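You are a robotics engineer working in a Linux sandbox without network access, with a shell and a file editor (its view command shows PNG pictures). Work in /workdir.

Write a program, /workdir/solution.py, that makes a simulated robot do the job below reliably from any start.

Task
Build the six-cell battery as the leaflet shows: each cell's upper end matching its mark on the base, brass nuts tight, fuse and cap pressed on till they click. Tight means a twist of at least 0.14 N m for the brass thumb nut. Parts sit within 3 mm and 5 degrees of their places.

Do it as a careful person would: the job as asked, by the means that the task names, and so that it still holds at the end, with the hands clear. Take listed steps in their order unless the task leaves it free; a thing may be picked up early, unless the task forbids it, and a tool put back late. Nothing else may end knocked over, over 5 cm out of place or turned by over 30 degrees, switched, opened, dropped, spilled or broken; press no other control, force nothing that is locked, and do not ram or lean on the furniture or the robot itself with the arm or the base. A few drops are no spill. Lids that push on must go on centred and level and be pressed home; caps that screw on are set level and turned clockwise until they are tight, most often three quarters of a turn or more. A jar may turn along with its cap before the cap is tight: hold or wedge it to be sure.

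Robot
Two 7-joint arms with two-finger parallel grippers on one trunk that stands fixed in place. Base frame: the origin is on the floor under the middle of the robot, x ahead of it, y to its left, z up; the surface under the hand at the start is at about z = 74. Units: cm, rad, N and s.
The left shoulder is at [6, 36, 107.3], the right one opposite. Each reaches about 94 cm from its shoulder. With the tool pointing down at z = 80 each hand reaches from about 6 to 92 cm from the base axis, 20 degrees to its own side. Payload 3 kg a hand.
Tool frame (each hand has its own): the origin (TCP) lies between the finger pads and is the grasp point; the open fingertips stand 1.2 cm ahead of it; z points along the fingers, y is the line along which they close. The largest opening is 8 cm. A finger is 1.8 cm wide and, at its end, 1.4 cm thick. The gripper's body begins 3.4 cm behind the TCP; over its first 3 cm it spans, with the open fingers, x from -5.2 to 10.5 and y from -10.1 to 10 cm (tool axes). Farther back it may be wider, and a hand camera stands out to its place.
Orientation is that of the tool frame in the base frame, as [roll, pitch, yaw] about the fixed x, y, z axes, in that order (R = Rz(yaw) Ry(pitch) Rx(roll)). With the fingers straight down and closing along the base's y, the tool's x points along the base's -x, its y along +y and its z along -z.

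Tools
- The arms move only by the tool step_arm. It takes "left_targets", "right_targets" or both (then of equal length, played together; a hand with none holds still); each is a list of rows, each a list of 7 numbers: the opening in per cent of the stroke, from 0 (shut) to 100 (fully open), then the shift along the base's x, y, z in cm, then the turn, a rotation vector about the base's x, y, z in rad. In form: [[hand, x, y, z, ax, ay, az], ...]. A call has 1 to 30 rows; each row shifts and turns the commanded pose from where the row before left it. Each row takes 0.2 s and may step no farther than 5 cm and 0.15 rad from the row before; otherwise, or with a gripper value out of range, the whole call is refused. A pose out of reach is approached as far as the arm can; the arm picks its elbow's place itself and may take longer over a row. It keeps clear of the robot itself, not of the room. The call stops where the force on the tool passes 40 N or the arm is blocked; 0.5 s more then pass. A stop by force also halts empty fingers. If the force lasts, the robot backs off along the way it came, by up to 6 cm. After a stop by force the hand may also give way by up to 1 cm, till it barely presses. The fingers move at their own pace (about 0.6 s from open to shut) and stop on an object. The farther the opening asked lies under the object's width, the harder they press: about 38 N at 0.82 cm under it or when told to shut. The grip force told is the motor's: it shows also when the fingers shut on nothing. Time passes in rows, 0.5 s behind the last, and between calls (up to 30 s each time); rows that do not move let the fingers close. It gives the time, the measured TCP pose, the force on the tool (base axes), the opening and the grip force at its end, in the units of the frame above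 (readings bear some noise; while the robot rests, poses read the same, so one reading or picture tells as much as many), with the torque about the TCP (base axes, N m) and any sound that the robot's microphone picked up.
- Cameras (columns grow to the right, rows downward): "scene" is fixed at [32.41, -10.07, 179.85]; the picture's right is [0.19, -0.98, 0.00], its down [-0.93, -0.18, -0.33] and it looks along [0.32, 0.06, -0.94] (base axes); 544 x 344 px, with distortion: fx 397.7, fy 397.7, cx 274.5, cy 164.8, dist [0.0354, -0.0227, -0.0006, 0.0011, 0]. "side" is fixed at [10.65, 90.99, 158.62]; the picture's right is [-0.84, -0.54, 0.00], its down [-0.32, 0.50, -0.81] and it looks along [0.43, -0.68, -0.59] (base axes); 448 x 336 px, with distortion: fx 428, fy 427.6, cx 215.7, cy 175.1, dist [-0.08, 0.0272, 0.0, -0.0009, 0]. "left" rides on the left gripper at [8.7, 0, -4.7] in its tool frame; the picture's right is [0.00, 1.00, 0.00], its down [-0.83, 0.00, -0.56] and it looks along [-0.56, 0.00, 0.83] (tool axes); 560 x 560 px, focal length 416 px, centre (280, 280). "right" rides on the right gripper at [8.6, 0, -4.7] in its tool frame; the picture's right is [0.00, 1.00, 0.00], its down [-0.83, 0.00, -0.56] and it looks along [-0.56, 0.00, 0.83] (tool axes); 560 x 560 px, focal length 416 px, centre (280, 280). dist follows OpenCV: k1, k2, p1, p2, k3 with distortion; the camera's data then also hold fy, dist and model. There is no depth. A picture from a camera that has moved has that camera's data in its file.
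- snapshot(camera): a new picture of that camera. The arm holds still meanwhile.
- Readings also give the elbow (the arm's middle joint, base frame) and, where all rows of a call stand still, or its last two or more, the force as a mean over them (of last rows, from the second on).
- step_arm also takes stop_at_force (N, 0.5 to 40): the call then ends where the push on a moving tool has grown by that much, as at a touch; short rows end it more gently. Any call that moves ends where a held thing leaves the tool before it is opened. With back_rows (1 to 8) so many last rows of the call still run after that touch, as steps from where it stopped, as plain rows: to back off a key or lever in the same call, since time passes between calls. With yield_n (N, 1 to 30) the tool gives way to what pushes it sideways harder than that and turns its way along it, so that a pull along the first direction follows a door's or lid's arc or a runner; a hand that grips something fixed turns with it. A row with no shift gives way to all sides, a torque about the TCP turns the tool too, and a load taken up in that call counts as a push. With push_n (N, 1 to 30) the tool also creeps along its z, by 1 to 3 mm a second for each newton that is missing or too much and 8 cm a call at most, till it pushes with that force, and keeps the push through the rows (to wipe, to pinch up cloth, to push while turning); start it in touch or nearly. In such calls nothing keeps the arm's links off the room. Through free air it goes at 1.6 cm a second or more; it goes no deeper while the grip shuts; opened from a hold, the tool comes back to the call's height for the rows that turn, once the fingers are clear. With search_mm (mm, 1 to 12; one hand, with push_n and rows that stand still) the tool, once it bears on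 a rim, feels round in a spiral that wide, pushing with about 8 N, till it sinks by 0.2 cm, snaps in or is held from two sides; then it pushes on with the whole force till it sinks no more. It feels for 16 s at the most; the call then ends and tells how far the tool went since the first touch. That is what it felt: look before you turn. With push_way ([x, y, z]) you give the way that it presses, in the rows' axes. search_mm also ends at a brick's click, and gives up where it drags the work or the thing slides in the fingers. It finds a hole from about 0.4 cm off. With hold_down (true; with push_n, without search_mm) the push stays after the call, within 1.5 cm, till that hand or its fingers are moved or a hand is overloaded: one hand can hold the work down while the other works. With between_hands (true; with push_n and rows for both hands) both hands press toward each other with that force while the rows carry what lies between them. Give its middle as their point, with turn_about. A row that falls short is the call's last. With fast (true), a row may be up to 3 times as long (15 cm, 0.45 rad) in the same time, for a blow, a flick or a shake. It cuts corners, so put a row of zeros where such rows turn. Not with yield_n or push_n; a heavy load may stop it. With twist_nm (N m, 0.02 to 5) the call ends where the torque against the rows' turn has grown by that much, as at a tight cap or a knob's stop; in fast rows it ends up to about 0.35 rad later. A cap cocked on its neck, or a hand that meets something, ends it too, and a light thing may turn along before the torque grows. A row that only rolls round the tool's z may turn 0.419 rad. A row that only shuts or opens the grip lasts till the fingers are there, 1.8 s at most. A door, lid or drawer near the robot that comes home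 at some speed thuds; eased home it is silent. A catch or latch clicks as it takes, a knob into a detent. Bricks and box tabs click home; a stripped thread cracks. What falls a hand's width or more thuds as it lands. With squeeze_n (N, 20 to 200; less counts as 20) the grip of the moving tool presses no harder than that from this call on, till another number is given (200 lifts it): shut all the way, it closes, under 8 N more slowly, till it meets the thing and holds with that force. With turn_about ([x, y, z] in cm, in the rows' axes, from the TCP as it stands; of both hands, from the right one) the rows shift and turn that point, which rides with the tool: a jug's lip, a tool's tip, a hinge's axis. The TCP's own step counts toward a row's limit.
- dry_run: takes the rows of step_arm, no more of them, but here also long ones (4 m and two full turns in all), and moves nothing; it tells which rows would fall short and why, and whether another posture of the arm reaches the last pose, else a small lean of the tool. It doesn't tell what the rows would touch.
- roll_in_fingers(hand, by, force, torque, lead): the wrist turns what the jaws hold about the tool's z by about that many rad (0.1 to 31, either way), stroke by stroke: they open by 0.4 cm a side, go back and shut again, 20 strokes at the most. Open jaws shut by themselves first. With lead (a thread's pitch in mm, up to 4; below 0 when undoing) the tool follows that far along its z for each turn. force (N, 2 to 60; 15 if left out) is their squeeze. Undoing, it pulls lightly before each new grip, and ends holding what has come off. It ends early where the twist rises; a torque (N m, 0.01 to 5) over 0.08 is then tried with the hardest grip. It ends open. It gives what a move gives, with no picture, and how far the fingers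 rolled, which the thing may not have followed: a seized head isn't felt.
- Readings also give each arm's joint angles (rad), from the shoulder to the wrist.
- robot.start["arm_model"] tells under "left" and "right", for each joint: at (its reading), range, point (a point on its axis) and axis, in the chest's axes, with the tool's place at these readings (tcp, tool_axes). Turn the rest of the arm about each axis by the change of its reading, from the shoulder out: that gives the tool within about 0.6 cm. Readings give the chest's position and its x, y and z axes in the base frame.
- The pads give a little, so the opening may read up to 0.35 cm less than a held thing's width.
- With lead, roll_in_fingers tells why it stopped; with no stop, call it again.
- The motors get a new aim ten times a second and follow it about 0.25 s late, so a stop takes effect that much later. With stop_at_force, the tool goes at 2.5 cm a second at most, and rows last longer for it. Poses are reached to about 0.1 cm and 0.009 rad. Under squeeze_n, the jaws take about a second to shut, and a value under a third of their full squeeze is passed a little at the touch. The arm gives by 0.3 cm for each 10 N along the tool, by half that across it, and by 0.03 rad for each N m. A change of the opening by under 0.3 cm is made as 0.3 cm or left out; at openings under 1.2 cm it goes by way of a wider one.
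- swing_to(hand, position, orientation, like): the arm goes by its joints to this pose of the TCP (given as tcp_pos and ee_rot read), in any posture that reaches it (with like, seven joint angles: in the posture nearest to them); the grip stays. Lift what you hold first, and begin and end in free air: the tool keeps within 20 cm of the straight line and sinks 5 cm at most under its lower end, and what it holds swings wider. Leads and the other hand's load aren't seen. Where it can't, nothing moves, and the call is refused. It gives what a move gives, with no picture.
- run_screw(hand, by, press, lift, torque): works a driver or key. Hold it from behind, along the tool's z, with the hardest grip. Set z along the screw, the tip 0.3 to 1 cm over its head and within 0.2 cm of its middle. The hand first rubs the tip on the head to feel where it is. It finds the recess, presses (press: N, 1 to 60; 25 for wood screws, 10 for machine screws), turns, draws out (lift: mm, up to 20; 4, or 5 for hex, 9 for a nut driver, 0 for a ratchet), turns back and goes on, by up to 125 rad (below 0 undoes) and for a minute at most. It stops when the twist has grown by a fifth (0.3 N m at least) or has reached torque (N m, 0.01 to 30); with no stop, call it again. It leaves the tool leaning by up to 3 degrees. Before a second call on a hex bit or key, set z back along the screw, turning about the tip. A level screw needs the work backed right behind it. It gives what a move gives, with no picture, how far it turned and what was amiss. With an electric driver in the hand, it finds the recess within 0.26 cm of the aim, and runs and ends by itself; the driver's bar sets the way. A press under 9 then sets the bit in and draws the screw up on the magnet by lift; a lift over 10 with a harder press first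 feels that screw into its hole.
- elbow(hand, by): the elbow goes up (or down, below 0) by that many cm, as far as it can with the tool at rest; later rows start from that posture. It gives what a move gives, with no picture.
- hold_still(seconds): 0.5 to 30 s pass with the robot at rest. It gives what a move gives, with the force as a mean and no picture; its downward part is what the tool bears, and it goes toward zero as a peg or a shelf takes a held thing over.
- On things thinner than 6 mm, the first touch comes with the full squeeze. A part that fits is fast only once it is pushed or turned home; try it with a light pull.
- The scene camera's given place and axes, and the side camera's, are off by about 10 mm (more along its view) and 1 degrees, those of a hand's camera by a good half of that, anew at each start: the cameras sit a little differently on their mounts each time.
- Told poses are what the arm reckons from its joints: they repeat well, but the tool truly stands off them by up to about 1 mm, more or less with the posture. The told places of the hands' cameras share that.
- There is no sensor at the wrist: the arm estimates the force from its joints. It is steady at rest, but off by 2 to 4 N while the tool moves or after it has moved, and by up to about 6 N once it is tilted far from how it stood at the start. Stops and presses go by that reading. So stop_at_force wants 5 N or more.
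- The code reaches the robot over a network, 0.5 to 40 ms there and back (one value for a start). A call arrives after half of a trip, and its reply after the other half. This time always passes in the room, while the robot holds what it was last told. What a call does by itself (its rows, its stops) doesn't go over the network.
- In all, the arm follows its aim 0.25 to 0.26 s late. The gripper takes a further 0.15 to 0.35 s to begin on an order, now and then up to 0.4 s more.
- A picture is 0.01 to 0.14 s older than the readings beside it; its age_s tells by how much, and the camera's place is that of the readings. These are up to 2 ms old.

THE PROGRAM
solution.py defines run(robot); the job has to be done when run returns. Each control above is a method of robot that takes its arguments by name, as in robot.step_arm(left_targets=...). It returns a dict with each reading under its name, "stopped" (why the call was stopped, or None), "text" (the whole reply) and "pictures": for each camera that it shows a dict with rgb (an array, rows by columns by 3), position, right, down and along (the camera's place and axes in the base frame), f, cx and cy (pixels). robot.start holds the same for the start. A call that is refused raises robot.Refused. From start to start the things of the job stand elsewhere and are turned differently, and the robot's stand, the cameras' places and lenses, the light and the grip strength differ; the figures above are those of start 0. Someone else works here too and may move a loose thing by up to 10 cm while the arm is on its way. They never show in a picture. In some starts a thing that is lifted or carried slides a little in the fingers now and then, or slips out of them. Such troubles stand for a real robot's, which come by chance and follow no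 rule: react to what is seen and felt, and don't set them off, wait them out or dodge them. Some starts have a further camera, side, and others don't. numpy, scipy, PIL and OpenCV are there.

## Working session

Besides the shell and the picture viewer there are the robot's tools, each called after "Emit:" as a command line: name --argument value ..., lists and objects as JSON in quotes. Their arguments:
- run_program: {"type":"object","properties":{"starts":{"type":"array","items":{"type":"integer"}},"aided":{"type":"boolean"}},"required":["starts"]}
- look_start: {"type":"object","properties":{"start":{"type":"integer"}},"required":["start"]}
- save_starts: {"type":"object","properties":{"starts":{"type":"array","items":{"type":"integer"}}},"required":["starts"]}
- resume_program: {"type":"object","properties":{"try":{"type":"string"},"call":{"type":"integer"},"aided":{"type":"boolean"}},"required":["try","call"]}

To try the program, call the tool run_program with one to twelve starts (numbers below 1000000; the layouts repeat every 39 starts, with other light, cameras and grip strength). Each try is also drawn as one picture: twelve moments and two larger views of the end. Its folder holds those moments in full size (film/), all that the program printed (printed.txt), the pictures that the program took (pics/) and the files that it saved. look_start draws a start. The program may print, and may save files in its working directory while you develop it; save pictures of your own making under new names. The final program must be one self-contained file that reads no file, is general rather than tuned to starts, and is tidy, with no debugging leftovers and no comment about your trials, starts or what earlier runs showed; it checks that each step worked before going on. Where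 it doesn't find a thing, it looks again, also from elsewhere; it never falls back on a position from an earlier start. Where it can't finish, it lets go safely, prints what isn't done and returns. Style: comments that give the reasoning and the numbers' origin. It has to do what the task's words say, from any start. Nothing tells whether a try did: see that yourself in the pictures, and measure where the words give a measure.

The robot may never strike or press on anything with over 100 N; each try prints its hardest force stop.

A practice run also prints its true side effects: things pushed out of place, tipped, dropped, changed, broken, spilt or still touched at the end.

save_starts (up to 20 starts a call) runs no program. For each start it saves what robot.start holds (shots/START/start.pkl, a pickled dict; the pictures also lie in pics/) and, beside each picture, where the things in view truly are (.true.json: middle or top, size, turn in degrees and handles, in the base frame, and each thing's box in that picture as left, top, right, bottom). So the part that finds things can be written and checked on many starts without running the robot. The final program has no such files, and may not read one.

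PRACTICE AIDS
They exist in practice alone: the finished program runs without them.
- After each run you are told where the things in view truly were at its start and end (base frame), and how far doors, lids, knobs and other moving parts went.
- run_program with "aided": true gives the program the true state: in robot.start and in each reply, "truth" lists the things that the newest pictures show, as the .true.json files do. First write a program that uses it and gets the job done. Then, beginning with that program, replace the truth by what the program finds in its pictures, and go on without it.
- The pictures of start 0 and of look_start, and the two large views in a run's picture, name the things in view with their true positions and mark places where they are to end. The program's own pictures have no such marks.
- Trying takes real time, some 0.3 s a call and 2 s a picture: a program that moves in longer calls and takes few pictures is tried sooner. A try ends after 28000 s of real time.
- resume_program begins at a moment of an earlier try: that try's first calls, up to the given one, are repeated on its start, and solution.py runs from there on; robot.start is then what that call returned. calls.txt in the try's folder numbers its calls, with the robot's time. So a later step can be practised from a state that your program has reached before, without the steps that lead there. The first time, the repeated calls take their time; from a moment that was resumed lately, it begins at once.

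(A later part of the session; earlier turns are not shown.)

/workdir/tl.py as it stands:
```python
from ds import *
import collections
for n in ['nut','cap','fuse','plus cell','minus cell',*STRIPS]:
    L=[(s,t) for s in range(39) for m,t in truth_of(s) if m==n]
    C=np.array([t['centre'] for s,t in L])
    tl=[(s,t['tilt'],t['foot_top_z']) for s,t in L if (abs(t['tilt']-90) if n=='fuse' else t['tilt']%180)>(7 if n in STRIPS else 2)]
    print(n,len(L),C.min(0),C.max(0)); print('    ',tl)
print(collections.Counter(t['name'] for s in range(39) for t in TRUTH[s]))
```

View /workdir/pics/a.png

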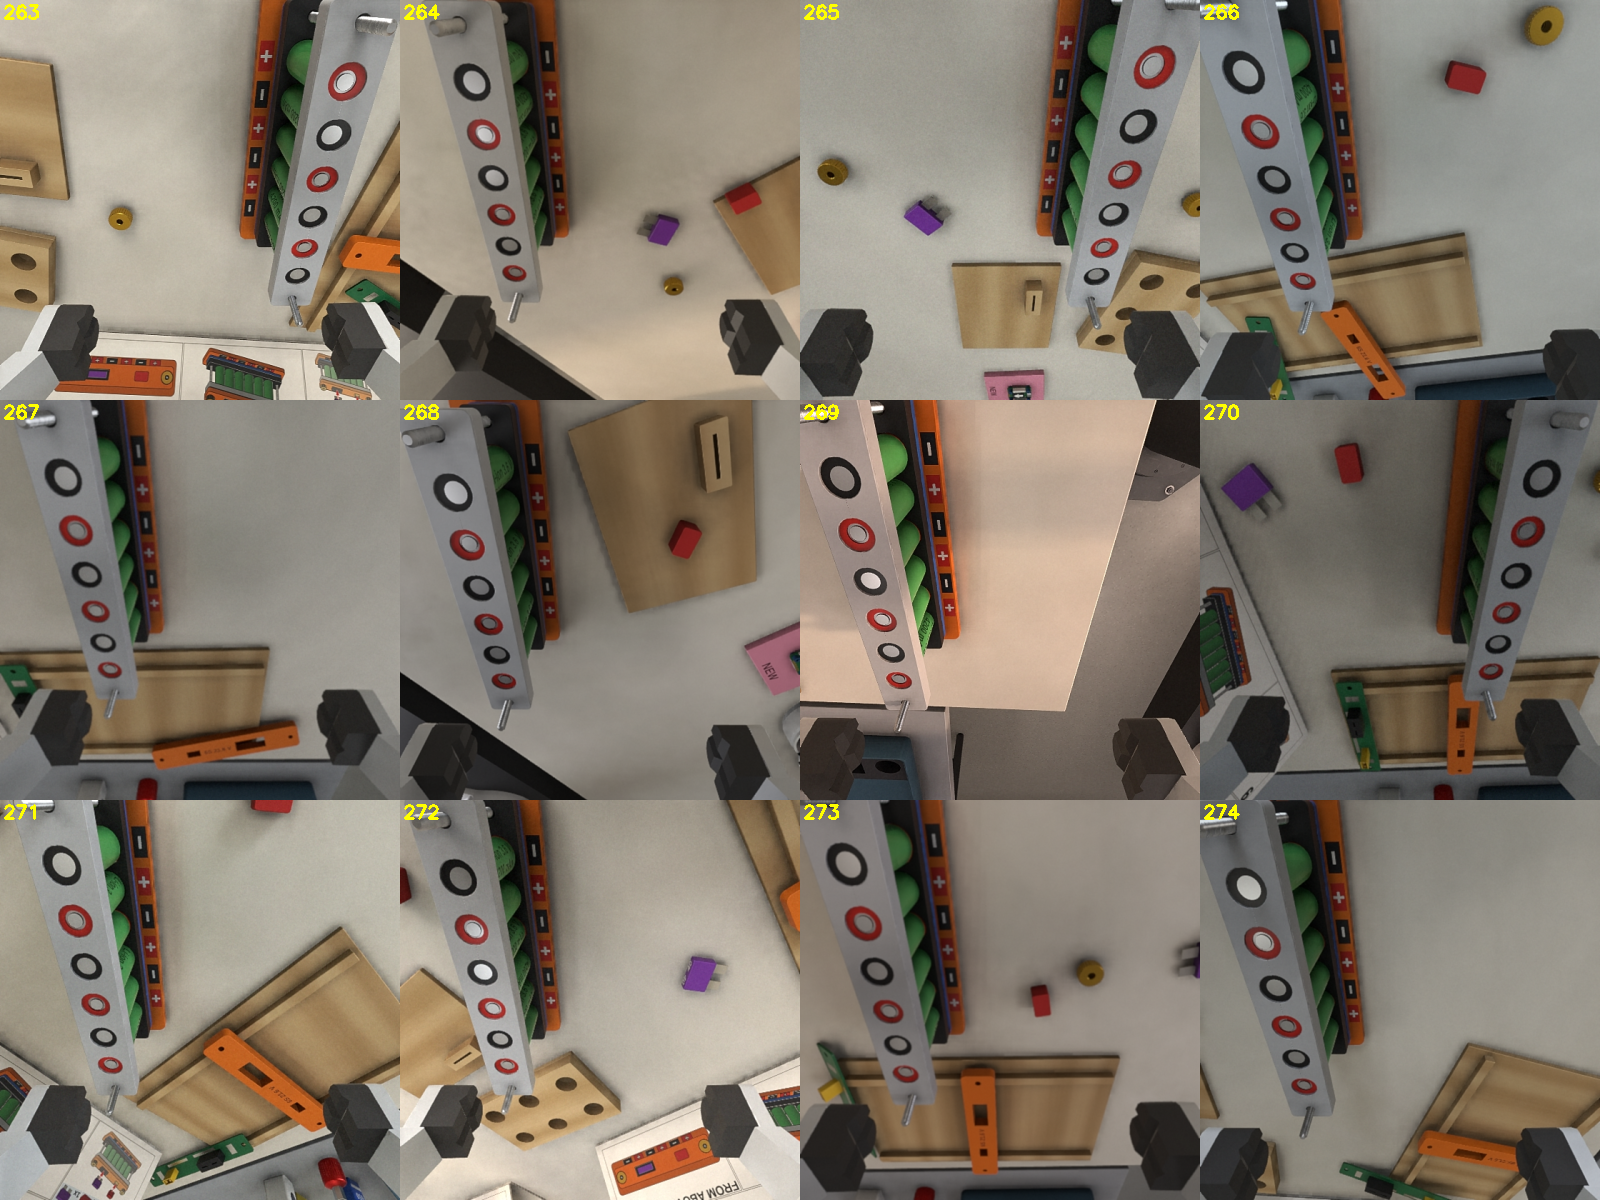

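View /workdir/pics/b.png

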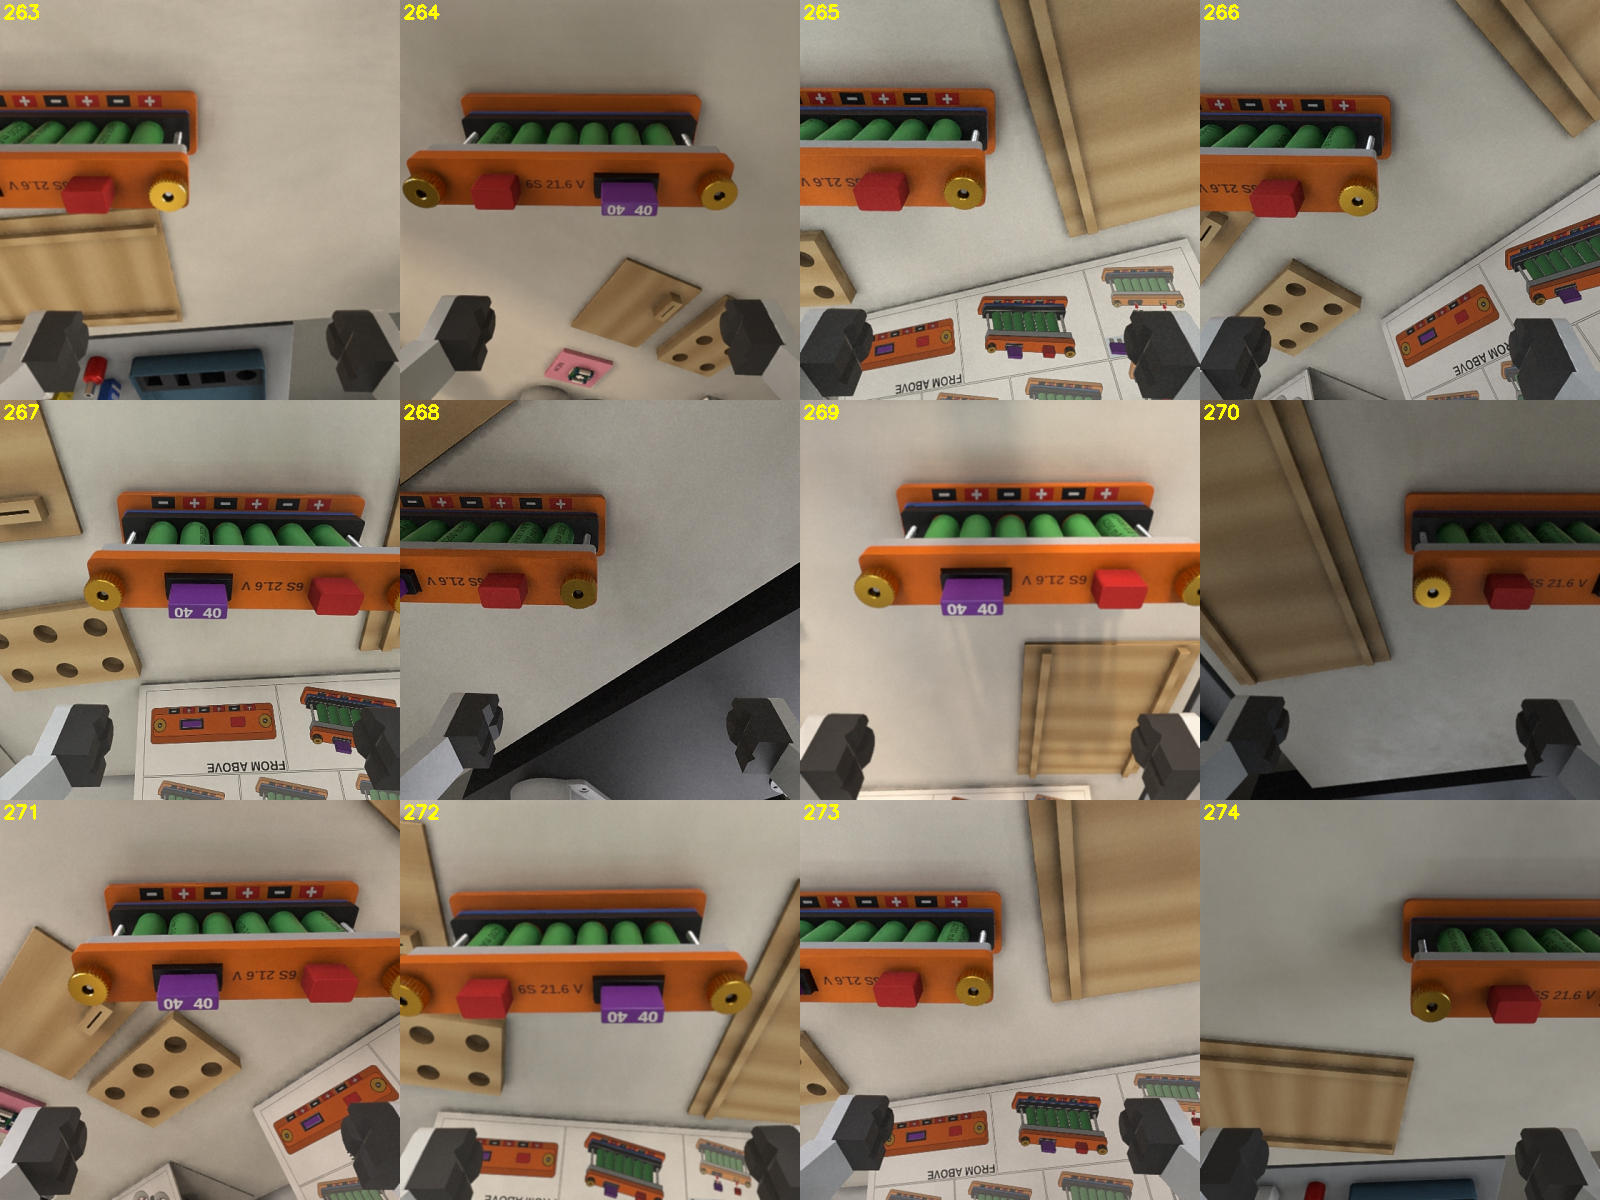

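```bash
cd /workdir && export PYTHONPATH=$PYTHONPATH:/workdir; cat src/h_job.py
```

```text
# ---------------------------------------------------------------------------
# Handling: looking, taking, setting down
# ---------------------------------------------------------------------------

# The left camera's places (x, y) and the tool's lean for looking the bench over; the right
# ones are mirrored. From 42 cm up, they show every place from several sides.
SURVEY = [(x, y, pitch) for k, (x, pitch) in enumerate([(36, 14), (38, -30), (46, -18), (62, -18)])
          for y in (32, 18, 4)[::(-1) ** k]]
# Each further survey looks from a little elsewhere: a shift, and a turn.
ELSEWHERE = [((0, 0, 0), 0), ((4, 6, -4), -20), ((-2, -5, -6), 15), ((6, 10, 2), 30)]


def camera_at(place, yaw, pitch):
    axes = tool_axes(yaw, lean_toward(yaw, pitch))
    return pose(place - axes @ CAMERA[:3, 3], axes)


def rough_base(views):
    """The base's pose, give or take a half turn, from views whose cameras are not yet calibrated.

    The cover and the leaflet's pictures are of its colour, so its shape is fitted, to one view at a time."""
    found = []
    for guess, _ in proposals(BASE, views, 3):
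        fits = [confirm(BASE, [view], at_height(guess, TABLE), [1, 1, 1, 0.01, 0.01, 0.1], (1.5, 1, 0.5, 0.25, 0.1))
                for view in best_views(BASE, views, guess)]
        if fits:
            where = max(fits, key=lambda fit: fit[1])[0]
            found.append((level((*where[:2, 3], TABLE), yaw_of(where)), np.mean([score for _, score in fits])))
    log('ROUGH', [(w[:2, 3], round(s, 2)) for w, s in found])  #DBG
    if not found:
        raise Trouble('the base was not found')
    return max(found, key=lambda fit: fit[1])[0]


def marks_agree(views, base):
    """Whether the marks on the base read as the leaflet has them: red for plus, black for minus."""
    area = block_points((-0.75, 0.75), (MARK_Y - 0.3, MARK_Y + 0.3), (1, 1), 0.15)
    for x, kind in zip(CELL_X, MARKS):
        points = apply(base, area + (x, 0, 0))
        colours = np.hstack([view.colours(view.project(points)[None])[:, view.sees(points)] for view in views])
        if not colours.size or (likeness(colours, 'red').sum() > likeness(colours, 'black').sum()) != (kind is PLUS):
            return False
    return True


class Handling:
    def __init__(self, robot):
        self.rig = Rig(robot)
        self.arms = [Arm(self.rig, side) for side in ('left', 'right')]
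        self.arms[1].other, self.arms[0].other = self.arms
        self.bench = Bench(self.arms)
        self.surveys, self.done = 0, 0

    def go(self, arm, target):
        """Up, across and down to the target, or to the lowest place over it that is 1.5 cm clear."""
        arm.other.park()
        relief = self.bench.relief(arm.load)
        heights = np.maximum(relief.wide, relief.clutter)
        points = np.vstack([HAND, finger_points(arm.opening)])
        if arm.load:
            points = np.vstack([points, apply(arm.held, arm.load.kind.surface[::10])])

        def lack(tool):
            return max(1.5 - headroom(heights, apply(tool, points)), 0)

        target = shifted(target, lack(target) * EZ)
        if distance(arm.aim[:2, 3], target[:2, 3]) > 15 and arm.load is not self.bench.battery:
            # On a long way, keep over a standing cell's height: one may have been moved.
            heights = np.maximum(heights, 7.6)
        for top in np.arange(min(arm.aim[2, 3], target[2, 3]), 112, 1.0):
            up, over = (at_height(end, max(end[2, 3], top)) for end in (arm.aim, target))
            if not any(lack(tool) > 0.05 for tool in [up, *arm.path(up, over, 1.5)]):
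                break
        # A row's pause at each corner keeps the arm from cutting it.
        corners = [corner for corner, end in ((up, arm.aim), (over, target)) if corner[2, 3] > end[2, 3] + 0.01] * 2
        arm.move(*sorted(corners, key=lambda corner: corner is over), target)

    def views_from(self, arm, tool, spread):
        """Two views, from spread cm to both sides of a tool pose, the nearer one first."""
        places = [tool @ pose((0, y, 0)) for y in (-spread, spread)]
        views = []
        for place in sorted(places, key=lambda place: distance(place[:3, 3], arm.aim[:3, 3])):
            # At the end of its reach the arm looks from a little nearer.
            inward = unit((arm.shoulder - place[:3, 3]) * (1, 1, 0))
            self.go(arm, shifted(place, inward * max(1.5 - arm.reach_left(place), 0)))
            views.append(arm.look())
        return views

    def calibrate(self, arm, views, base):
        """Learn the error of a camera's mount from views all round the base."""
        camera = arm.camera

        def fitted(guess, views):
            camera.mount = np.eye(4)
            # The mount's shift and its turn nearly make up for each other, so the fit settles slowly.
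            where, share = fit(BASE.shape, views, guess, [1, 1, 0.002, 0.003, 0.003, 0.1],
                               (1.5, 1, *(0.5, 0.25, 0.1, 0.05) * 3), with_mount=True)
            return where, share * painted_share(BASE, views, where)

        middle = base[:3, 3] + 3 * EZ
        # Turning the wrist shows the mount's error across the tool, leaning it the error along it.
        stands = [(0, 26), (-24, 30), (14, 34), (-12, 24), (-30, 26), (0, 36), (-34, 34)]
        close = []
        for k, wrist in enumerate((-145, -100, -50, 0, 50, 100, 145)[::arm.sign]):
            for pitch, span in stands[k % 3:] + stands[:k % 3]:
                tool = camera_at(middle, arm.bearing(middle) + (wrist - 45 * arm.sign) * DEG, pitch * DEG)
                tool = shifted(tool, -span * (tool @ CAMERA)[:3, 2])
                hand = apply(tool, np.vstack([HAND, TIP * EZ]))
                # The room isn't mapped yet, so the hand stays high and well short of the leaflets.
                if arm.might_reach(tool) and hand[:, 2].min() > 89 and np.all(hand[:, 0] < 58 + hand[:, 2] / 4):
                    arm.move(tool)
                    close.append(arm.look())
                    break
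        arm.park()
        views = close + best_views(BASE, [view for view in views if view.camera is camera], base)
        guess = max((base, base @ level((0, 0, 0), np.pi)), key=lambda guess: fitted(guess, views)[1])
        where, score = fitted(guess, views)
        worst = min(painted_share(BASE, [view], where) for view in close)
        log('CAL', arm.side, len(close), round(score, 2), round(worst, 2), difference(np.eye(4), camera.mount), difference(CAMERA, camera.seat)[:3], marks_agree(views, where))  #DBG
        if score < BASE.floor or worst < 0.4 or not marks_agree(views, where):
            raise Trouble('the base did not look the same from all sides')
        camera.calibrated = True

    def find_battery(self, views):
        """Find the base with all that is on it so far, and tell its ends apart."""
        before = self.bench.battery
        # The next part may be on already.
        for kind in BUILT[self.done:self.done + 2]:
            found = search(kind, views, 1, [], [before.pose] if before else [])
            if found:
                break
        else:
            raise Trouble('the base was not found')
        # Once parts hide its marks, it is taken to point the way it did.
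        ends = [level((*found[0].middle[:2], TABLE), yaw_of(found[0].pose) + flip) for flip in (0, np.pi)]
        ends = [end for end in ends if (end[:3, 0] @ before.pose[:3, 0] > 0 if self.done else marks_agree(views, end))]
        if not ends:
            raise Trouble('the marks on the base could not be read')
        self.bench.battery = Part(BUILT[self.done], ends[0])
        self.bench.battery.score = found[0].score  #DBG

    def missing(self, kind):
        """How many parts of a kind are neither on the battery, nor in a hand, nor seen on the bench."""
        parts = [*self.bench.loose, *[arm.load for arm in self.arms if arm.load]]
        return sum(step.kind is kind for step in STEPS[self.done:]) - sum(part.kind is kind for part in parts)

    def overview(self):
        """Views of the whole bench from both hands; they end parked."""
        shift, yaw = ELSEWHERE[self.surveys % len(ELSEWHERE)]
        self.surveys += 1
        views = []
        for arm in self.arms[::-1]:
            arm.park()
        for arm in self.arms:
            own = []
            if not arm.load and arm.opening < STROKE:
                arm.grip(STROKE)
            for x, y, pitch in SURVEY:
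                arm.swing(camera_at(np.add((x, y, 116), shift) * (1, arm.sign, 1), arm.sign * yaw * DEG, pitch * DEG))
                own.append(arm.look())
            arm.park()
            if not arm.camera.calibrated:
                arm.camera.white = table_colour([view.rgb for view in own])
            views += own
        log('SURVEYED')  #DBG
        return views

    def find_parts(self, views, known, last_seen):
        """Add the missing parts that these views show to the loose ones."""
        bench = self.bench

        def find(kind, **how):
            decoys = [part for part in bench.decoys if part.kind is kind]
            bench.loose += search(kind, views, self.missing(kind), known + bench.loose + decoys, **how)

        for kind in KIT:
            find(kind, last_seen=[part.pose for part in last_seen if part.kind is kind])
        # What is still missing may lie in warm light, have toppled, or been taken for a decoy by mistake.
        find(GREY, paint='neutral')
        for kind in KIT:
            for lie in kind.lies()[1:None if kind.long else 2]:
                find(kind, lie=lie)
        bench.decoys = [part for part in bench.decoys if not self.missing(part.kind)]

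    def survey(self, placed=()):
        """Find the battery and all loose parts afresh. placed are parts that may be on the battery, as steps."""
        views, bench = self.overview(), self.bench
        for arm in self.arms:
            if not arm.camera.calibrated:
                self.calibrate(arm, views, rough_base(views))
        self.find_battery(views)
        known = [bench.battery, *[Part(step.kind, step.place(bench.battery.pose, step.seat)) for step in placed]]
        last_seen, bench.loose = bench.loose, []
        self.find_parts(views, known, last_seen)
        # A hand might run into a part that isn't known, so any that is missing is worth a second look at once.
        if sum(map(self.missing, KIT)) > len(placed):
            self.find_parts(self.overview(), known, last_seen)
        bench.room = Room(views, known + bench.loose, bench.room)
        report(self)  #DBG

    def inspect(self, arm, grasp):
        """Measure a part from close by."""
        part, kind, hidden_by = grasp.part, grasp.part.kind, self.bench.hiding(grasp.part)
        arm.opening = max(grasp.opening, 6)
        views = self.views_from(arm, grasp.tool @ pose((0, 0, -9)), 4)
        where, score = match(kind, views, part.pose, 0.6, hidden_by)
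        if kind in SMALL and score > PRESENT:
            where = likeliest_lie(kind, views, where, hidden_by)
        # Upside down, the grey holder differs only in its holes' size, and still scores fairly well.
        if kind is GREY or kind.long and kind in KIT and (score < 0.55 or toppled(where)):
            where = likeliest_lie(kind, views, where, hidden_by, (where, score))
        if kind in TOP_MARKS and abs(where[2, 2]) > 0.7:
            where = right_way_up(kind, views, where, hidden_by)
        score = confirm(kind, views, where, [0.01] * 6, (0.07,), hidden_by)[1]
        log('INSPECT', kind.name, round(score, 2), where[:3, 3], round(tilt_of(where) / DEG), difference(part.pose, where))  #DBG
        if score < 1.25 * kind.floor:
            self.bench.loose.remove(part)
            self.bench.decoys.append(part)
            raise Trouble(f'the {kind.name} is not where it seemed to be')
        # The camera looks at a slant, so an error in height is one in place too; a shelf's height is exact.
        frame = kind.rest_frame(where)
        shelf = shelf_under(views, frame, [*hidden_by, *Part(kind, where).solids()])
        part.square = tilt_of(frame) < 7 * DEG and frame[2, 3] < shelf + 0.4
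        if kind in SMALL and part.square:
            where = kind.flat(where, shelf)
            where = fit(kind.shape, views, where, [0.3, 0.3, 1e-3, 1e-4, 1e-4, 0.05 if kind.alike else 1e-3],
                        (0.3, 0.15, 0.07), hidden_by, kind.rest_frame(where))[0]
        part.pose, part.inspected = kind.over_table(where), True

    def take(self, arm, grasp):
        part = grasp.part
        before = grasp.tool @ pose((0, 0, -3))
        arm.opening = grasp.opening
        self.go(arm, before)
        if not arm.move(before, stop_at_force=8):
            raise self.bench.setback(grasp, f'the hand did not get to the {part.kind.name}')
        # One more look, from so near that little can change before the fingers shut.
        view, hidden_by = arm.look(), self.bench.hiding(part)
        where, score = confirm(part.kind, [view], part.pose, [0.2, 0.2, 0.003, 0.001, 0.001, 0.01],
                               (0.2, 0.1, 0.05), hidden_by, level(part.middle, 0))
        if view.sees(part.points, hidden_by).mean() < 0.3:
            where, score = part.pose, 1.0
        log('TAKE', arm.side, part.kind.name, round(score, 2), 'cost', round(grasp.cost, 1), 'lean', round(lean_of(grasp.tool) / DEG), grasp.square, difference(part.pose, where))  #DBG
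        if score < PRESENT:
            raise self.bench.setback(grasp, f'the {part.kind.name} is no longer where it was')
        tool = shifted(grasp.tool, apply(where, part.kind.middle) - part.middle)
        # If a finger lands on something, it may still fit in beside the part with 2 mm to spare.
        for opening in (grasp.opening, grasp.opening - 0.8):
            if opening < arm.opening:
                arm.grip(opening)
            if arm.move(tool, pace=0.3, stop_at_force=7):
                break
            if distance(arm.pose[:3, 3], tool[:3, 3]) < min(0.35, grasp.bite / 2):
                arm.move(arm.aim @ pose((0, 0, -0.1)))
                break
            arm.move(tool @ pose((0, 0, -3)))
        else:
            raise self.bench.setback(grasp, f'the fingers met something beside the {part.kind.name}')
        as_it_lay = inverse(arm.pose) @ where
        width = arm.grip(0, squeeze_n=200)
        log('GRIP', width, grasp.width)  #DBG
        # Held by two edges, a part reads wider; the pads give by up to 0.35.
        if not max(grasp.width - 0.5, 0.25) < width < grasp.width + 0.8:
            arm.grip(grasp.opening)
            arm.move(before)
            raise self.bench.setback(grasp, f'the fingers did not get hold of the {part.kind.name}')
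        # The jaws centre the part between them; along them it stays where it was.
        off = apply(as_it_lay, part.kind.middle) - apply(grasp.held, part.kind.middle)
        arm.load, arm.held = part, shifted(grasp.held, off * (1, 0, 1) * grasp.square)
        part.square &= grasp.square
        self.bench.setbacks = 0
        if part is not self.bench.battery:
            self.bench.loose.remove(part)
            # Slowly, until a cell is out of its rack.
            arm.move(shifted(arm.aim, 3.5 * EZ), pace=1.2)
            self.measure_load(arm, as_it_lay)

    def measure_load(self, arm, *other_guesses):
        """See how the part sits in the fingers. Gives the view, with the part hiding what is behind it."""
        view, kind = arm.look(past_load=False), arm.load.kind
        pads = view.tool @ pose((0, 0, 0.6))
        # A cell or the fuse may be partly in its hole.
        hidden_by = self.bench.battery.solids(-0.06) if kind in (*CELLS, FUSE) else ()

        def fitted(held, spread, frame=pads, reaches=(0.3, 0.15, 0.07, 0.04)):
            where, merit = confirm(kind, [view], view.tool @ held, spread, reaches, hidden_by, frame)
            return inverse(view.tool) @ where, merit

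        held, score = arm.held, 0.0
        if kind in SMALL and arm.load.square:
            # One view tells a small part's distance and lean poorly. They are known better from
            # how it was taken, so at first it is only thought to have slid down.
            up = (view.tool @ arm.held)[:3, 2]
            across = unit(np.cross(pads[:3, 1], up))
            frame = pose(pads[:3, 3], np.column_stack([across, np.cross(up, across), up]))
            spread = [0.03 if kind is FUSE else 0.002, 0.05, 0.2, 0.001, 0.001, 0.02 if kind.alike else 0.001]
            # Narrow searches from several starts, as the battery behind it is full of edges.
            held, score = max((fitted(arm.held @ pose(-slide * EZ), spread, frame, (0.15, 0.07, 0.04))
                               for slide in (0, -0.15, 0.15, 0.3, 0.5)), key=lambda fit: fit[1])
            score *= 1.5
        # Between flat pads a part can slide along them and swing about the line of closing.
        slid = [pose((x, 0, 0.6 + z), turn(swing * EY)) @ pose((0, 0, -0.6)) @ arm.held
                for swing in (0, 0.12, -0.12, 0.3, -0.3, 0.6, -0.6) for x, z in ((0, 0), (0, 0.5), (0.5, 0), (-0.5, 0))]
        k = -1  #DBG
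        for k, guess in enumerate([slid[0], *other_guesses, *slid[1:]]):
            if score > PLAIN:
                break
            askew = 0.1 if 0 < k <= len(other_guesses) else 0.01
            found, merit = fitted(guess, [0.3, 0.1, 0.3, askew, 0.1, askew])
            # A small box looks much the same after a swing, so a swing has to earn its place.
            merit *= 1 - 0.6 * min(np.linalg.norm(difference(arm.held, found)[3:]), 0.6) * (k > len(other_guesses))
            if merit > score:
                held, score, arm.load.square = found, merit, False
        change = inverse(arm.held @ pose(kind.middle)) @ held @ pose(kind.middle)  #DBG
        log('HELD', kind.name, round(score, 2), k, difference(np.eye(4), change))  #DBG
        if score < PRESENT:
            raise Trouble(f'the {kind.name} could not be made out in the fingers')
        arm.held = held
        view.solids += Part(kind, view.tool @ held).solids()
        return view

    def hand_over(self, giver, giving, grasp):
        """Pass the part to the other hand, and bring that one upright."""
        taker, part = giver.other, giver.load
        giver.move(at_height(giver.aim, max(giver.aim[2, 3], 100)), giving)
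        # The part may have slid on the way.
        self.measure_load(giver)
        tool = giver.pose @ giver.held @ inverse(grasp.held)
        before = tool @ pose((0, 0, -9))
        taker.opening = grasp.width + 2
        taker.move(before)
        if taker.move(tool, pace=0.6, stop_at_force=7) and abs(taker.grip(0, squeeze_n=200) - grasp.width) < 0.5:
            taker.load, taker.held, giver.load = part, grasp.held, None
        # Whichever hand is empty now makes way.
        empty, full = (giver, taker) if taker.load else (taker, giver)
        empty.grip(min(empty.width + 1.3, STROKE))
        empty.move(empty.aim @ pose((0, 0, -9)), pace=1.5)
        empty.move(empty.home)
        empty.swing(empty.home)
        full.move(pose(full.aim[:3, 3], tool_axes(yaw_and_lean(full.aim[:3, :3])[0])))
        self.measure_load(full)
        log('HANDED', full.side, full is taker)  #DBG

    def drag(self, arm, tool, shift):
        """Bear on a part with the shut fingertips, and draw it over the table."""
        arm.opening = 0
        self.go(arm, shifted(tool, EZ))
        arm.move(shifted(tool, -0.3 * EZ), pace=0.3, stop_at_force=6)
        arm.move(shifted(arm.aim, shift), pace=0.5, push_n=7, push_way=[0, 0, -1])
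        arm.move(shifted(arm.aim, 3 * EZ), pace=1.5)

    def let_go(self, arm):
        if arm.load:
            arm.load = None
            arm.grip(arm.width + 1.3)
        arm.move(shifted(arm.aim, 3 * EZ), pace=1.5)

    def set_down(self, arm, tool):
        part = arm.load
        self.go(arm, tool)
        if part is not self.bench.battery:
            # It may have slid on the way. Then the tool stops that much higher; a swing needs a new plan.
            before = arm.held
            self.measure_load(arm)
            if part.kind in CELLS and np.linalg.norm(difference(before, arm.held)[3:]) > 5 * DEG:
                return
            low = [apply(tool @ held, part.kind.corners)[:, 2].min() for held in (before, arm.held)]
            tool = shifted(tool, max(low[0] - low[1], 0) * EZ)
        arm.move(shifted(tool, 0.05 * EZ), pace=0.5, stop_at_force=6)
        part.pose = part.kind.flat(arm.pose @ arm.held, TABLE)
        part.inspected = False
        log('DOWN', part.kind.name, part.pose[:3, 3], round(yaw_of(part.pose) / DEG))  #DBG
        if part is not self.bench.battery:
            self.bench.loose.append(part)
        self.let_go(arm)
```

```bash
cd /workdir && export PYTHONPATH=$PYTHONPATH:/workdir; cat tmp/fv.py; python3 tmp/tl.py 058_start264 v; head -c 600 runs/058_start264/calls.txt
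```

```text
# close (z<100) pictures of a final-build run between two picture numbers -> pics/a.png
import sys,glob,json,cv2,numpy as np
run=sorted(glob.glob('/workdir/runs/'+sys.argv[1]+'*'))[0]; a,b=int(sys.argv[2]),int(sys.argv[3]); zmax=float(sys.argv[4]) if len(sys.argv)>4 else 100
fs=sorted(glob.glob(run+'/pics/*.png'),key=lambda f:int(f.split('/')[-1].split('_')[0]))
out=[]
for f in fs:
    n=int(f.split('/')[-1].split('_')[0]); j=json.load(open(f[:-3]+'json'))
    if a<=n<=b and j['position'][2]<zmax:
        im=cv2.resize(cv2.imread(f),(280,280),interpolation=cv2.INTER_AREA); cv2.putText(im,f"{n} {np.round(j['position']).astype(int).tolist()}",(3,14),0,0.45,(0,255,255),1); out.append(im)
print(len(out), 'last', n)
out=out[:20]; out+=[out[0]*0]*(-len(out)%5)
cv2.imwrite('/workdir/pics/a.png',np.vstack([np.hstack(out[k:k+5]) for k in range(0,len(out),5)]))
264 pictures 795 surveys 18 insertions 26 takes 20
128:48.8,13.2 86.8>85.0 | 170:48.8,13.2 87.4>85.5 | 225:43.3,4.6 83.9>82.1 | 270:44.8,6.6 84.2>82.4 | 301:45.8,8.4 83.5>81.9 | 376:46.1,8.5 83.6>81.9 | 451:46.0,8.5 83.5>81.9 | 715:45.9,8.5 83.8>82.1 | 752:47.3,10.4 83.9>82.1 | 787:48.8,12.4 84.0>82.6 | 822:50.0,14.5 83.6>82.0 | 896:50.0,14.3 83.8>82.0 | 969:50.0,14.1 83.7>81.9 | 1043:50.0,14.2 83.6>82.0 | 1228:50.0,14.4 83.8>82.0 | 1302:50.1,14.2 83.6>82.1 | 1371:50.0,14.3 83.7>82.0 | 1442:50.1,14.2 83.7>82.0 | 1515:50.0,14.3 84.0>82.4 | 1548:42.0,2.9 86.8>85.1 | 1588:48.3,12.3 87.0>85.3 | 1623:49.1,13.0 87.2>85.5 | 1665:51.3,16.4 86.6>85.9 | 1749:42.0,2.8 86.8>85.9 | 2330:46.3,9.7 87.4>86.5 | 2371:40.6,5.1 87.3>86.2 |
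1 1.3 s step_arm
2 3.7 s swing_to
3 4.4 s step_arm
4 6.2 s swing_to
5 7.7 s swing_to
6 7.7 s snapshot
7 9.1 s swing_to
8 9.2 s snapshot
9 10.3 s swing_to
10 10.3 s snapshot
11 11.9 s swing_to
12 11.9 s snapshot
13 13.5 s swing_to
14 13.6 s snapshot
15 15.1 s swing_to
16 15.1 s snapshot
17 16.3 s swing_to
18 16.3 s snapshot
19 18.1 s swing_to
20 18.2 s snapshot
21 20.1 s swing_to
22 20.1 s snapshot
23 22.6 s swing_to
24 22.6 s snapshot
25 24.4 s swing_to
26 24.4 s snapshot
27 25.4 s swing_to
28 25.4 s snapshot
29 26.2 s step_arm
30 28.9 s swing_to
31 31.2 s swing_to
32 31.2 s snapshot
33 32.5 s
```

```bash
cd /workdir && export PYTHONPATH=$PYTHONPATH:/workdir; cat > tmp/m264.py <<'EOF'
import sys,glob,json,cv2,numpy as np
run='/workdir/runs/058_start264'
fs=sorted(glob.glob(run+'/pics/*.png'),key=lambda f:int(f.split('/')[-1].split('_')[0])); ns=[int(f.split('/')[-1].split('_')[0]) for f in fs]
out=[]
for n in (270,301,376,822,896,1515):
    k=ns.index(n)
    for d in (0,1,2):
        im=cv2.imread(fs[k+d])[200:,100:460]; im=cv2.resize(im,(270,270),interpolation=cv2.INTER_AREA); cv2.putText(im,str(ns[k+d])+fs[k+d][-9:-4],(3,14),0,0.45,(0,255,255),1); out.append(im)
cv2.imwrite('pics/a.png',np.vstack([np.hstack(out[k:k+6]) for k in range(0,18,6)]))
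EOF
python3 tmp/m264.py; sed -n 100,420p src/i_build.py
```

```text
                    arm.move(shifted(arm.aim, (last - now) * EZ), pace=0.5, stop_at_force=step.force)
                    log('DOWN TO', round(self.height_of(step, arm.pose @ arm.held), 2))  #DBG
                self.released = True
                if step.kind is NUT:
                    # Of the 0.5 cm down to the cover, half is enough to have it safely on the thread.
                    arm.load = None
                    self.run_down(arm, self.stroke(arm, (arm.pose @ arm.held)[:3, 3], NUT_STROKE)[0], 0.2)
                self.let_go(arm)
                return True
            arm.move(shifted(arm.aim, 1.5 * EZ), pace=0.5)
        self.misses += 1
        return False

    def over_battery(self, step, z, yaws=(0, 1, 2, 3), x=None):
        """The handiest arm and upright tool pose at a height over a step's place, clear of the posts.

        yaws are the quarter turns against the battery that the tool may stand at."""
        battery, relief = self.bench.battery.pose, self.bench.relief()
        options = []
        for arm, k in itertools.product(self.arms, yaws):
            place = apply(battery, (step.x if x is None else x, 0, z))
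            tool = pose(place, tool_axes(yaw_of(battery) + k * np.pi / 2))
            if arm.might_reach(tool) and headroom(relief.wide, apply(tool, HAND)) > 0.1:
                turn_to = abs(arm.wrist_turn(tool) - arm.wrist_turn(arm.aim))
                options.append((strain(arm, tool) + 0.1 * turn_to + arm.parked, arm, tool))
        if not options:
            raise Trouble(f'no hand can get over the {step.kind.name}')
        return min(options, key=lambda option: option[0])[1:]

    def seen_on(self, step, proof=0.6):
        """The pose in which this step's part is seen on the battery, or None. proof scales the score asked for."""
        battery, kind = self.bench.battery, step.kind
        arm, tool = self.over_battery(step, max(step.seat, 5) + 9.5, yaws=(1, 3) if kind in (FUSE, CAP) else (0, 2))
        arm.opening = STROKE
        views = self.views_from(arm, tool, 6)
        self.locate(views, Part(kind, step.place(battery.pose, step.seat)).solids(), kind in (FUSE, CAP))
        hidden_by = [prism.solid(battery.pose, -0.06) for prism in battery.kind.shape]
        best = None, 0.0
        for z in np.arange(step.seat, step.mouth + 0.1, 0.4):
            guess = step.place(battery.pose, z)
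            where, share = fit(kind.shape, views, guess, [0.1, 0.1, 0.3, 0.02, 0.05, 0.02 if kind.alike else 0.001],
                               (0.25, 0.12, 0.06), hidden_by, guess @ inverse(step.upright))
            # The battery is full of edges, so here the paint counts in full.
            best = max(best, (where, share * painted_share(kind, views, where, hidden_by)), key=lambda fit: fit[1])
            if best[1] > 1.9 * kind.floor:
                break
        log('SEEN', kind.name, round(best[1], 2), best[0] is not None and apply(inverse(battery.pose), step.feet(best[0])).ravel())  #DBG
        return best[0] if best[1] > proof * kind.floor else None

    def press(self, step, where, force):
        """Push a part home with the shut fingertips, a strip at its higher end."""
        feet = apply(inverse(self.bench.battery.pose), step.feet(where))
        x = 4 * np.sign(feet[feet[:, 2].argmax(), 0]) if step.kind.long else step.x
        x = FUSE_X if step.kind is BOARD and x > 0 else x
        top = max(prism.high for prism in step.shape if np.abs(prism.points[:, 0] - x).min() < 1.1)
        arm, tool = self.over_battery(step, top + TIP, yaws=(1, 3) if step.kind in (FUSE, CAP) else (0, 2), x=x)
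        above = shifted(tool, (feet[:, 2].max() - step.seat + 0.8) * EZ)
        arm.opening = 0
        self.go(arm, above)
        arm.move(above, stop_at_force=8)
        arm.move(shifted(tool, -(0.03 * force + 0.1) * EZ), pace=0.2, stop_at_force=force)
        log('PRESSED', force, round(arm.pose[2, 3] - tool[2, 3], 2), self.rig.clicked)  #DBG
        arm.move(above)

    def check(self, step):
        """Whether this step's part is in its place, after pressing it home if need be."""
        for force in (20, 28, 34, None):
            where = self.seen_on(step)
            if where is None:
                return False
            over = self.height_of(step, where) - step.seat
            over -= QUICK * (step.kind is NUT)  #DBG
            # A nut is tightened later, and the next strip pushes the link strip down. A catch takes
            # hold up to 2.5 mm over its seat, and the height is measured to a millimetre or so.
            caught = step.kind in (FUSE, CAP) and self.rig.clicked
            seated = over < {NUT: 0.42, LINK: 2.0}.get(step.kind, 0.36 if caught else 0.22)
            if seated and (caught or step.kind not in (FUSE, CAP) or force is None):
                return True
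            if force and step.kind is NUT:
                self.screw_down(step, 0.25)
            elif force:
                self.press(step, where, force)
        raise Failure(f'the {step.kind.name} stays {over:.1f} cm over its seat')

    def see_nut(self, arm, guess):
        """The nut between the open fingers: the middle of its underside."""
        view = arm.look()
        where, score = confirm(NUT, [view], pose(guess), [0.2, 0.2, 0.1, 0.003, 0.003, 0.001], (0.25, 0.12, 0.05, 0.03))
        log('NUT', round(score, 2), apply(inverse(self.bench.battery.pose), where[:3, 3]))  #DBG
        if score < 0.7 * PRESENT:
            raise Trouble('the nut is not where it was')
        # One view tells the height poorly, but the nut can't be under its seat.
        return np.maximum(where[:3, 3], (-np.inf, -np.inf, self.bench.battery.pose[2, 3] + NUT_SEAT))

    def grip_nut(self, arm, nut, angle, squeeze):
        """Shut the fingers on the nut, with the wrist turned back for a stroke of that angle."""
        arm.move(pose(nut + NUT_GRIP, arm.aim[:3, :3]))
        arm.move(pose(nut + NUT_GRIP, arm.upright(nut, angle / 2)))
        arm.grip(0, squeeze_n=squeeze)

    def stroke(self, arm, nut, angle, pace=0.41, twist=0.3):
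        """Turn the nut in the fingers clockwise and open them.

        Gives where the nut is then, and whether the twist stopped the stroke."""
        # 4 N from above make the thread catch. A row that only rolls the tool may turn 0.419 rad.
        arm.move(shifted(arm.aim, -0.12 * EZ))
        count = int(angle / pace) + 1
        before = arm.pose  #DBG
        free = arm.follow([arm.aim @ level((0, 0, 0), angle * (k + 1) / count) for k in range(count)], twist_nm=twist)
        log('STROKE', round(angle, 2), free, round(wrap(yaw_of(before) - yaw_of(arm.pose)), 2), arm.reading('gripper_force'))  #DBG
        arm.grip(NUT_OPENING)
        return self.see_nut(arm, nut - PITCH * angle / (2 * np.pi) * EZ), not free

    def run_down(self, arm, nut, depth):
        """Screw the nut between the open fingers so much further down its post.

        The lightest grip slips on a seated nut before the battery turns along."""
        count = int(depth / PITCH * 2 * np.pi / NUT_STROKE + 0.9)
        for _ in range(count):
            if QUICK: break  #DBG
            angle = min(depth / PITCH * 2 * np.pi / count, NUT_STROKE)
            self.grip_nut(arm, nut, angle, 20)
            nut, _ = self.stroke(arm, nut, angle)
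        return nut

    def reach_for_nut(self, step):
        """Bring open fingers round a nut on its post, to close across the battery.

        Gives the arm, the nut's place and its gap over the cover."""
        where = self.seen_on(step)
        if where is None:
            raise Trouble('a nut was not seen on its post')
        arm, across = self.over_battery(step, step.seat + 1.4, yaws=(0, 2))
        tool = pose(where[:3, 3] + NUT_GRIP, across[:3, :3])
        arm.opening = NUT_OPENING
        self.go(arm, tool)
        arm.move(tool, pace=1, stop_at_force=8)
        return arm, self.see_nut(arm, where[:3, 3]), self.height_of(step, where) - step.seat

    def screw_down(self, step, gap):
        """Screw a nut down till about that gap is left under it."""
        arm, nut, now = self.reach_for_nut(step)
        self.run_down(arm, nut, now - gap)
        self.let_go(arm)
        return True

    def try_twist(self, arm, nut, twist):
        """A stroke with the hardest grip; a short one, as the battery may turn along from 0.25 N m on."""
        self.grip_nut(arm, nut, 0, 200)
        return self.stroke(arm, nut, 0.7, 0.14, twist)

    def seat(self, step):
        """Run a nut down till a clear twist has stopped the wrist twice.

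        A weak grip may slip first, but six rounds are 4 mm, which is more than the gap can be."""
        arm, nut, gap = self.reach_for_nut(step)
        nut, stops = self.run_down(arm, nut, gap + PITCH / 4), 0
        for _ in range(6):
            nut, stopped = self.try_twist(arm, nut, TIGHT + 0.08)
            truth(self, 'nut')  #DBG
            stops += stopped
            if stops == 2:
                break
            if not stopped:
                nut = self.run_down(arm, nut, 0.8 * PITCH)
        self.let_go(arm)
        return True

    def pressed_stroke(self, arm, nut, across):
        """Turn a seated nut by 0.4 rad while the fingertips press the cover down on both sides of it.

        Gives where the nut is then, and whether the press held: after a jolt the arm gives way."""
        # 2 mm round the nut leave 4 mm of each fingertip on the cover.
        arm.opening = opening = 2.4
        arm.move(pose(nut + NUT_GRIP, arm.aim[:3, :3]))
        arm.move(pose(nut + NUT_GRIP, turn(0.2 * EZ) @ across))
        # Aimed 3 mm past the touch, the arm presses with 6 to 10 N. With much more,
        # or with a grip of over 36 N, the fingers drag the battery round.
        arm.move(at_height(arm.aim, TABLE + NUT_SEAT + TIP - 0.3), pace=0.15)
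        arm.move(at_height(arm.aim, arm.pose[2, 3] - 0.3))
        log('PRESS', arm.reading('ft_force'), arm.pose[2, 3])  #DBG
        arm.grip(0, squeeze_n=36)
        held = not self.rig.readings['stopped']
        arm.follow([arm.aim @ level((0, 0, 0), 0.1 * k) for k in range(1, 5)])
        log('PRESS', arm.reading('ft_force'), arm.pose[2, 3], arm.width, arm.reading('gripper_force'))  #DBG
        arm.grip(opening)
        arm.move(at_height(arm.aim, nut[2] + NUT_GRIP[2]))
        truth(self, 'nut')  #DBG
        return self.see_nut(arm, nut), held

    def tighten(self, step):
        """Turn a seated nut on, well past the twist asked for, and feel that it holds.

        The pads slip at about 0.0065 N m for each newton of grip, which leaves a weak hand no margin.
        Pressing the cover takes load off the nut, so that it turns further, and the cover springs
        back against it. The light grip leaves 0.12 N m, and every 20 degrees add some 0.05."""
        arm, nut, gap = self.reach_for_nut(step)
        across = arm.aim[:3, :3]
        nut, strokes = self.run_down(arm, nut, max(gap, 0.8 * PITCH)), 0
        truth(self, 'nut')  #DBG
        for _ in range(5):
            nut, held = self.pressed_stroke(arm, nut, across)
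            strokes += held
            if strokes == 3:
                break
        felt = any(self.try_twist(arm, nut, TIGHT)[1] for _ in range(3))
        truth(self, 'nut')  #DBG
        self.let_go(arm)
        if not felt:
            raise Trouble('a nut still turns freely')
        return True

    def see_seated(self, step):
        """See that a nut is down on the cover, as a jammed one resists too; the height is good to a millimetre."""
        where = self.seen_on(step)
        if where is None or self.height_of(step, where) > step.seat + 0.15:
            self.screw_down(step, 0)
            raise Trouble('a nut did not come down on the cover')
        return True

    def tighten_nuts(self):
        """The stack rests on the cells, 2 cm inside the posts, so one nut alone would lever its far
        end up. Hence the two nuts take turns, and neither is tightened before both are seated."""
        first, second = [step for step in STEPS if step.kind is NUT]
        if QUICK: self.tight = True; return  #DBG
        self.persist(lambda: self.screw_down(second, PITCH / 2))
        for work, step in itertools.product((self.seat, self.see_seated, self.tighten), (first, second)):
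            self.persist(lambda: work(step))
        self.tight = True

    def fetch(self, step, parts):
        """One move toward having one of the parts in a hand."""
        pick = self.bench.next_pick(step, parts)
        # After three grasps in a row have failed, the part must lie against something that the maps don't show.
        cost = pick[0] if pick and self.bench.setbacks < 3 else np.inf
        if cost > 4 * self.bench.DETOUR:
            drag = next(filter(None, map(self.bench.best_drag, parts)), None)
            log('DRAG', pick and pick[0], drag and (drag[0], drag[1].side, drag[2][:3, 3], drag[2][:3, 2], drag[3]))  #DBG
            if drag and drag[0] + 3 * self.bench.DETOUR < cost:
                self.stale, self.bench.setbacks = True, 0
                return self.drag(*drag[1:])
        if not pick:
            raise Trouble(f'there is no way to take the {parts[0].kind.name}')
        _, arm, grasp = pick
        log('PICK', round(pick[0], 2), arm.side, grasp.part.kind.name)  #DBG
        if grasp.part.inspected:
            self.take(arm, grasp)
        else:
            self.inspect(arm, grasp)

    def set_aside(self, arm, step):
        """Set the part in the hand down. A strip that was not taken from its top changes hands first."""
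        way = arm.load.kind.long and arm.held[2, 2] > -0.3 and meeting(arm)
        if way:
            self.hand_over(arm, *way)
            arm = self.holder()
        spot = self.bench.staging_spot(arm, step)
        if not spot:
            raise Trouble(f'there is no room to set the {arm.load.kind.name} down')
        log('STAGE', round(spot[0], 2))  #DBG
        self.set_down(arm, spot[1])

    def holder(self):
        return next((arm for arm in self.arms if arm.load), None)

    def place_base(self):
        """One move toward having the base where both hands can work on it. True when it is."""
        if RESUME: return True  #DBG
        site = self.bench.better_site()
        if site and not site[1].part.inspected:
            self.inspect(*site[:2])
            return False
        if site:
            arm, grasp, tool = site
            self.take(arm, grasp)
            try:
                self.set_down(arm, tool)
            finally:
                self.stale = True
        return True

    def clear_site(self):
        """One move toward having no part so near the base that the battery would hem it in."""
        if RESUME: return True  #DBG
        if self.holder():
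            self.set_aside(self.holder(), None)
            return False
        parts = [part for part in self.bench.hemmed_in() if self.bench.any_pick(part, self.bench.relief(part))]
        if parts:
            self.fetch(None, parts)
        return not parts

    def advance(self):
        """One move toward the next step's part being in its place. True when it is."""
        step, arm = STEPS[self.done], self.holder()
        if self.released:
            if not self.check(step):
                self.released = False
                raise Trouble(f'the {step.kind.name} did not stay in its place')
            self.done, self.released, self.misses, self.rig.heard = self.done + 1, False, 0, ''
            self.bench.battery.kind = BUILT[self.done]
            truth(self, step.kind.name)  #DBG
            return True
        if not arm:
            parts = [part for part in self.bench.loose if part.kind is step.kind]
            if not parts:
                raise Trouble(f'the {step.kind.name} was not found')
            # A toppled one comes first, before the battery grows and hems it in.
            self.fetch(step, [part for part in parts if toppled(part.pose)] or parts)
        elif arm.load.kind is not step.kind or not self.put_on(arm, step):
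            self.set_aside(arm, step)
        return False

    def look_over(self):
        """Survey the bench. The next part may have slipped out of the fingers right into its place."""
        step, bench = STEPS[self.done], self.bench
        self.survey([step] * self.released)
        place = apply(step.place(bench.battery.pose, step.seat), step.kind.middle)
        there = [part for part in bench.loose if part.kind is step.kind and distance(part.middle, place) < 1]
        if (there or self.missing(step.kind)) and not (self.released or self.holder()):
            self.released = self.seen_on(step, 1.5) is not None
```

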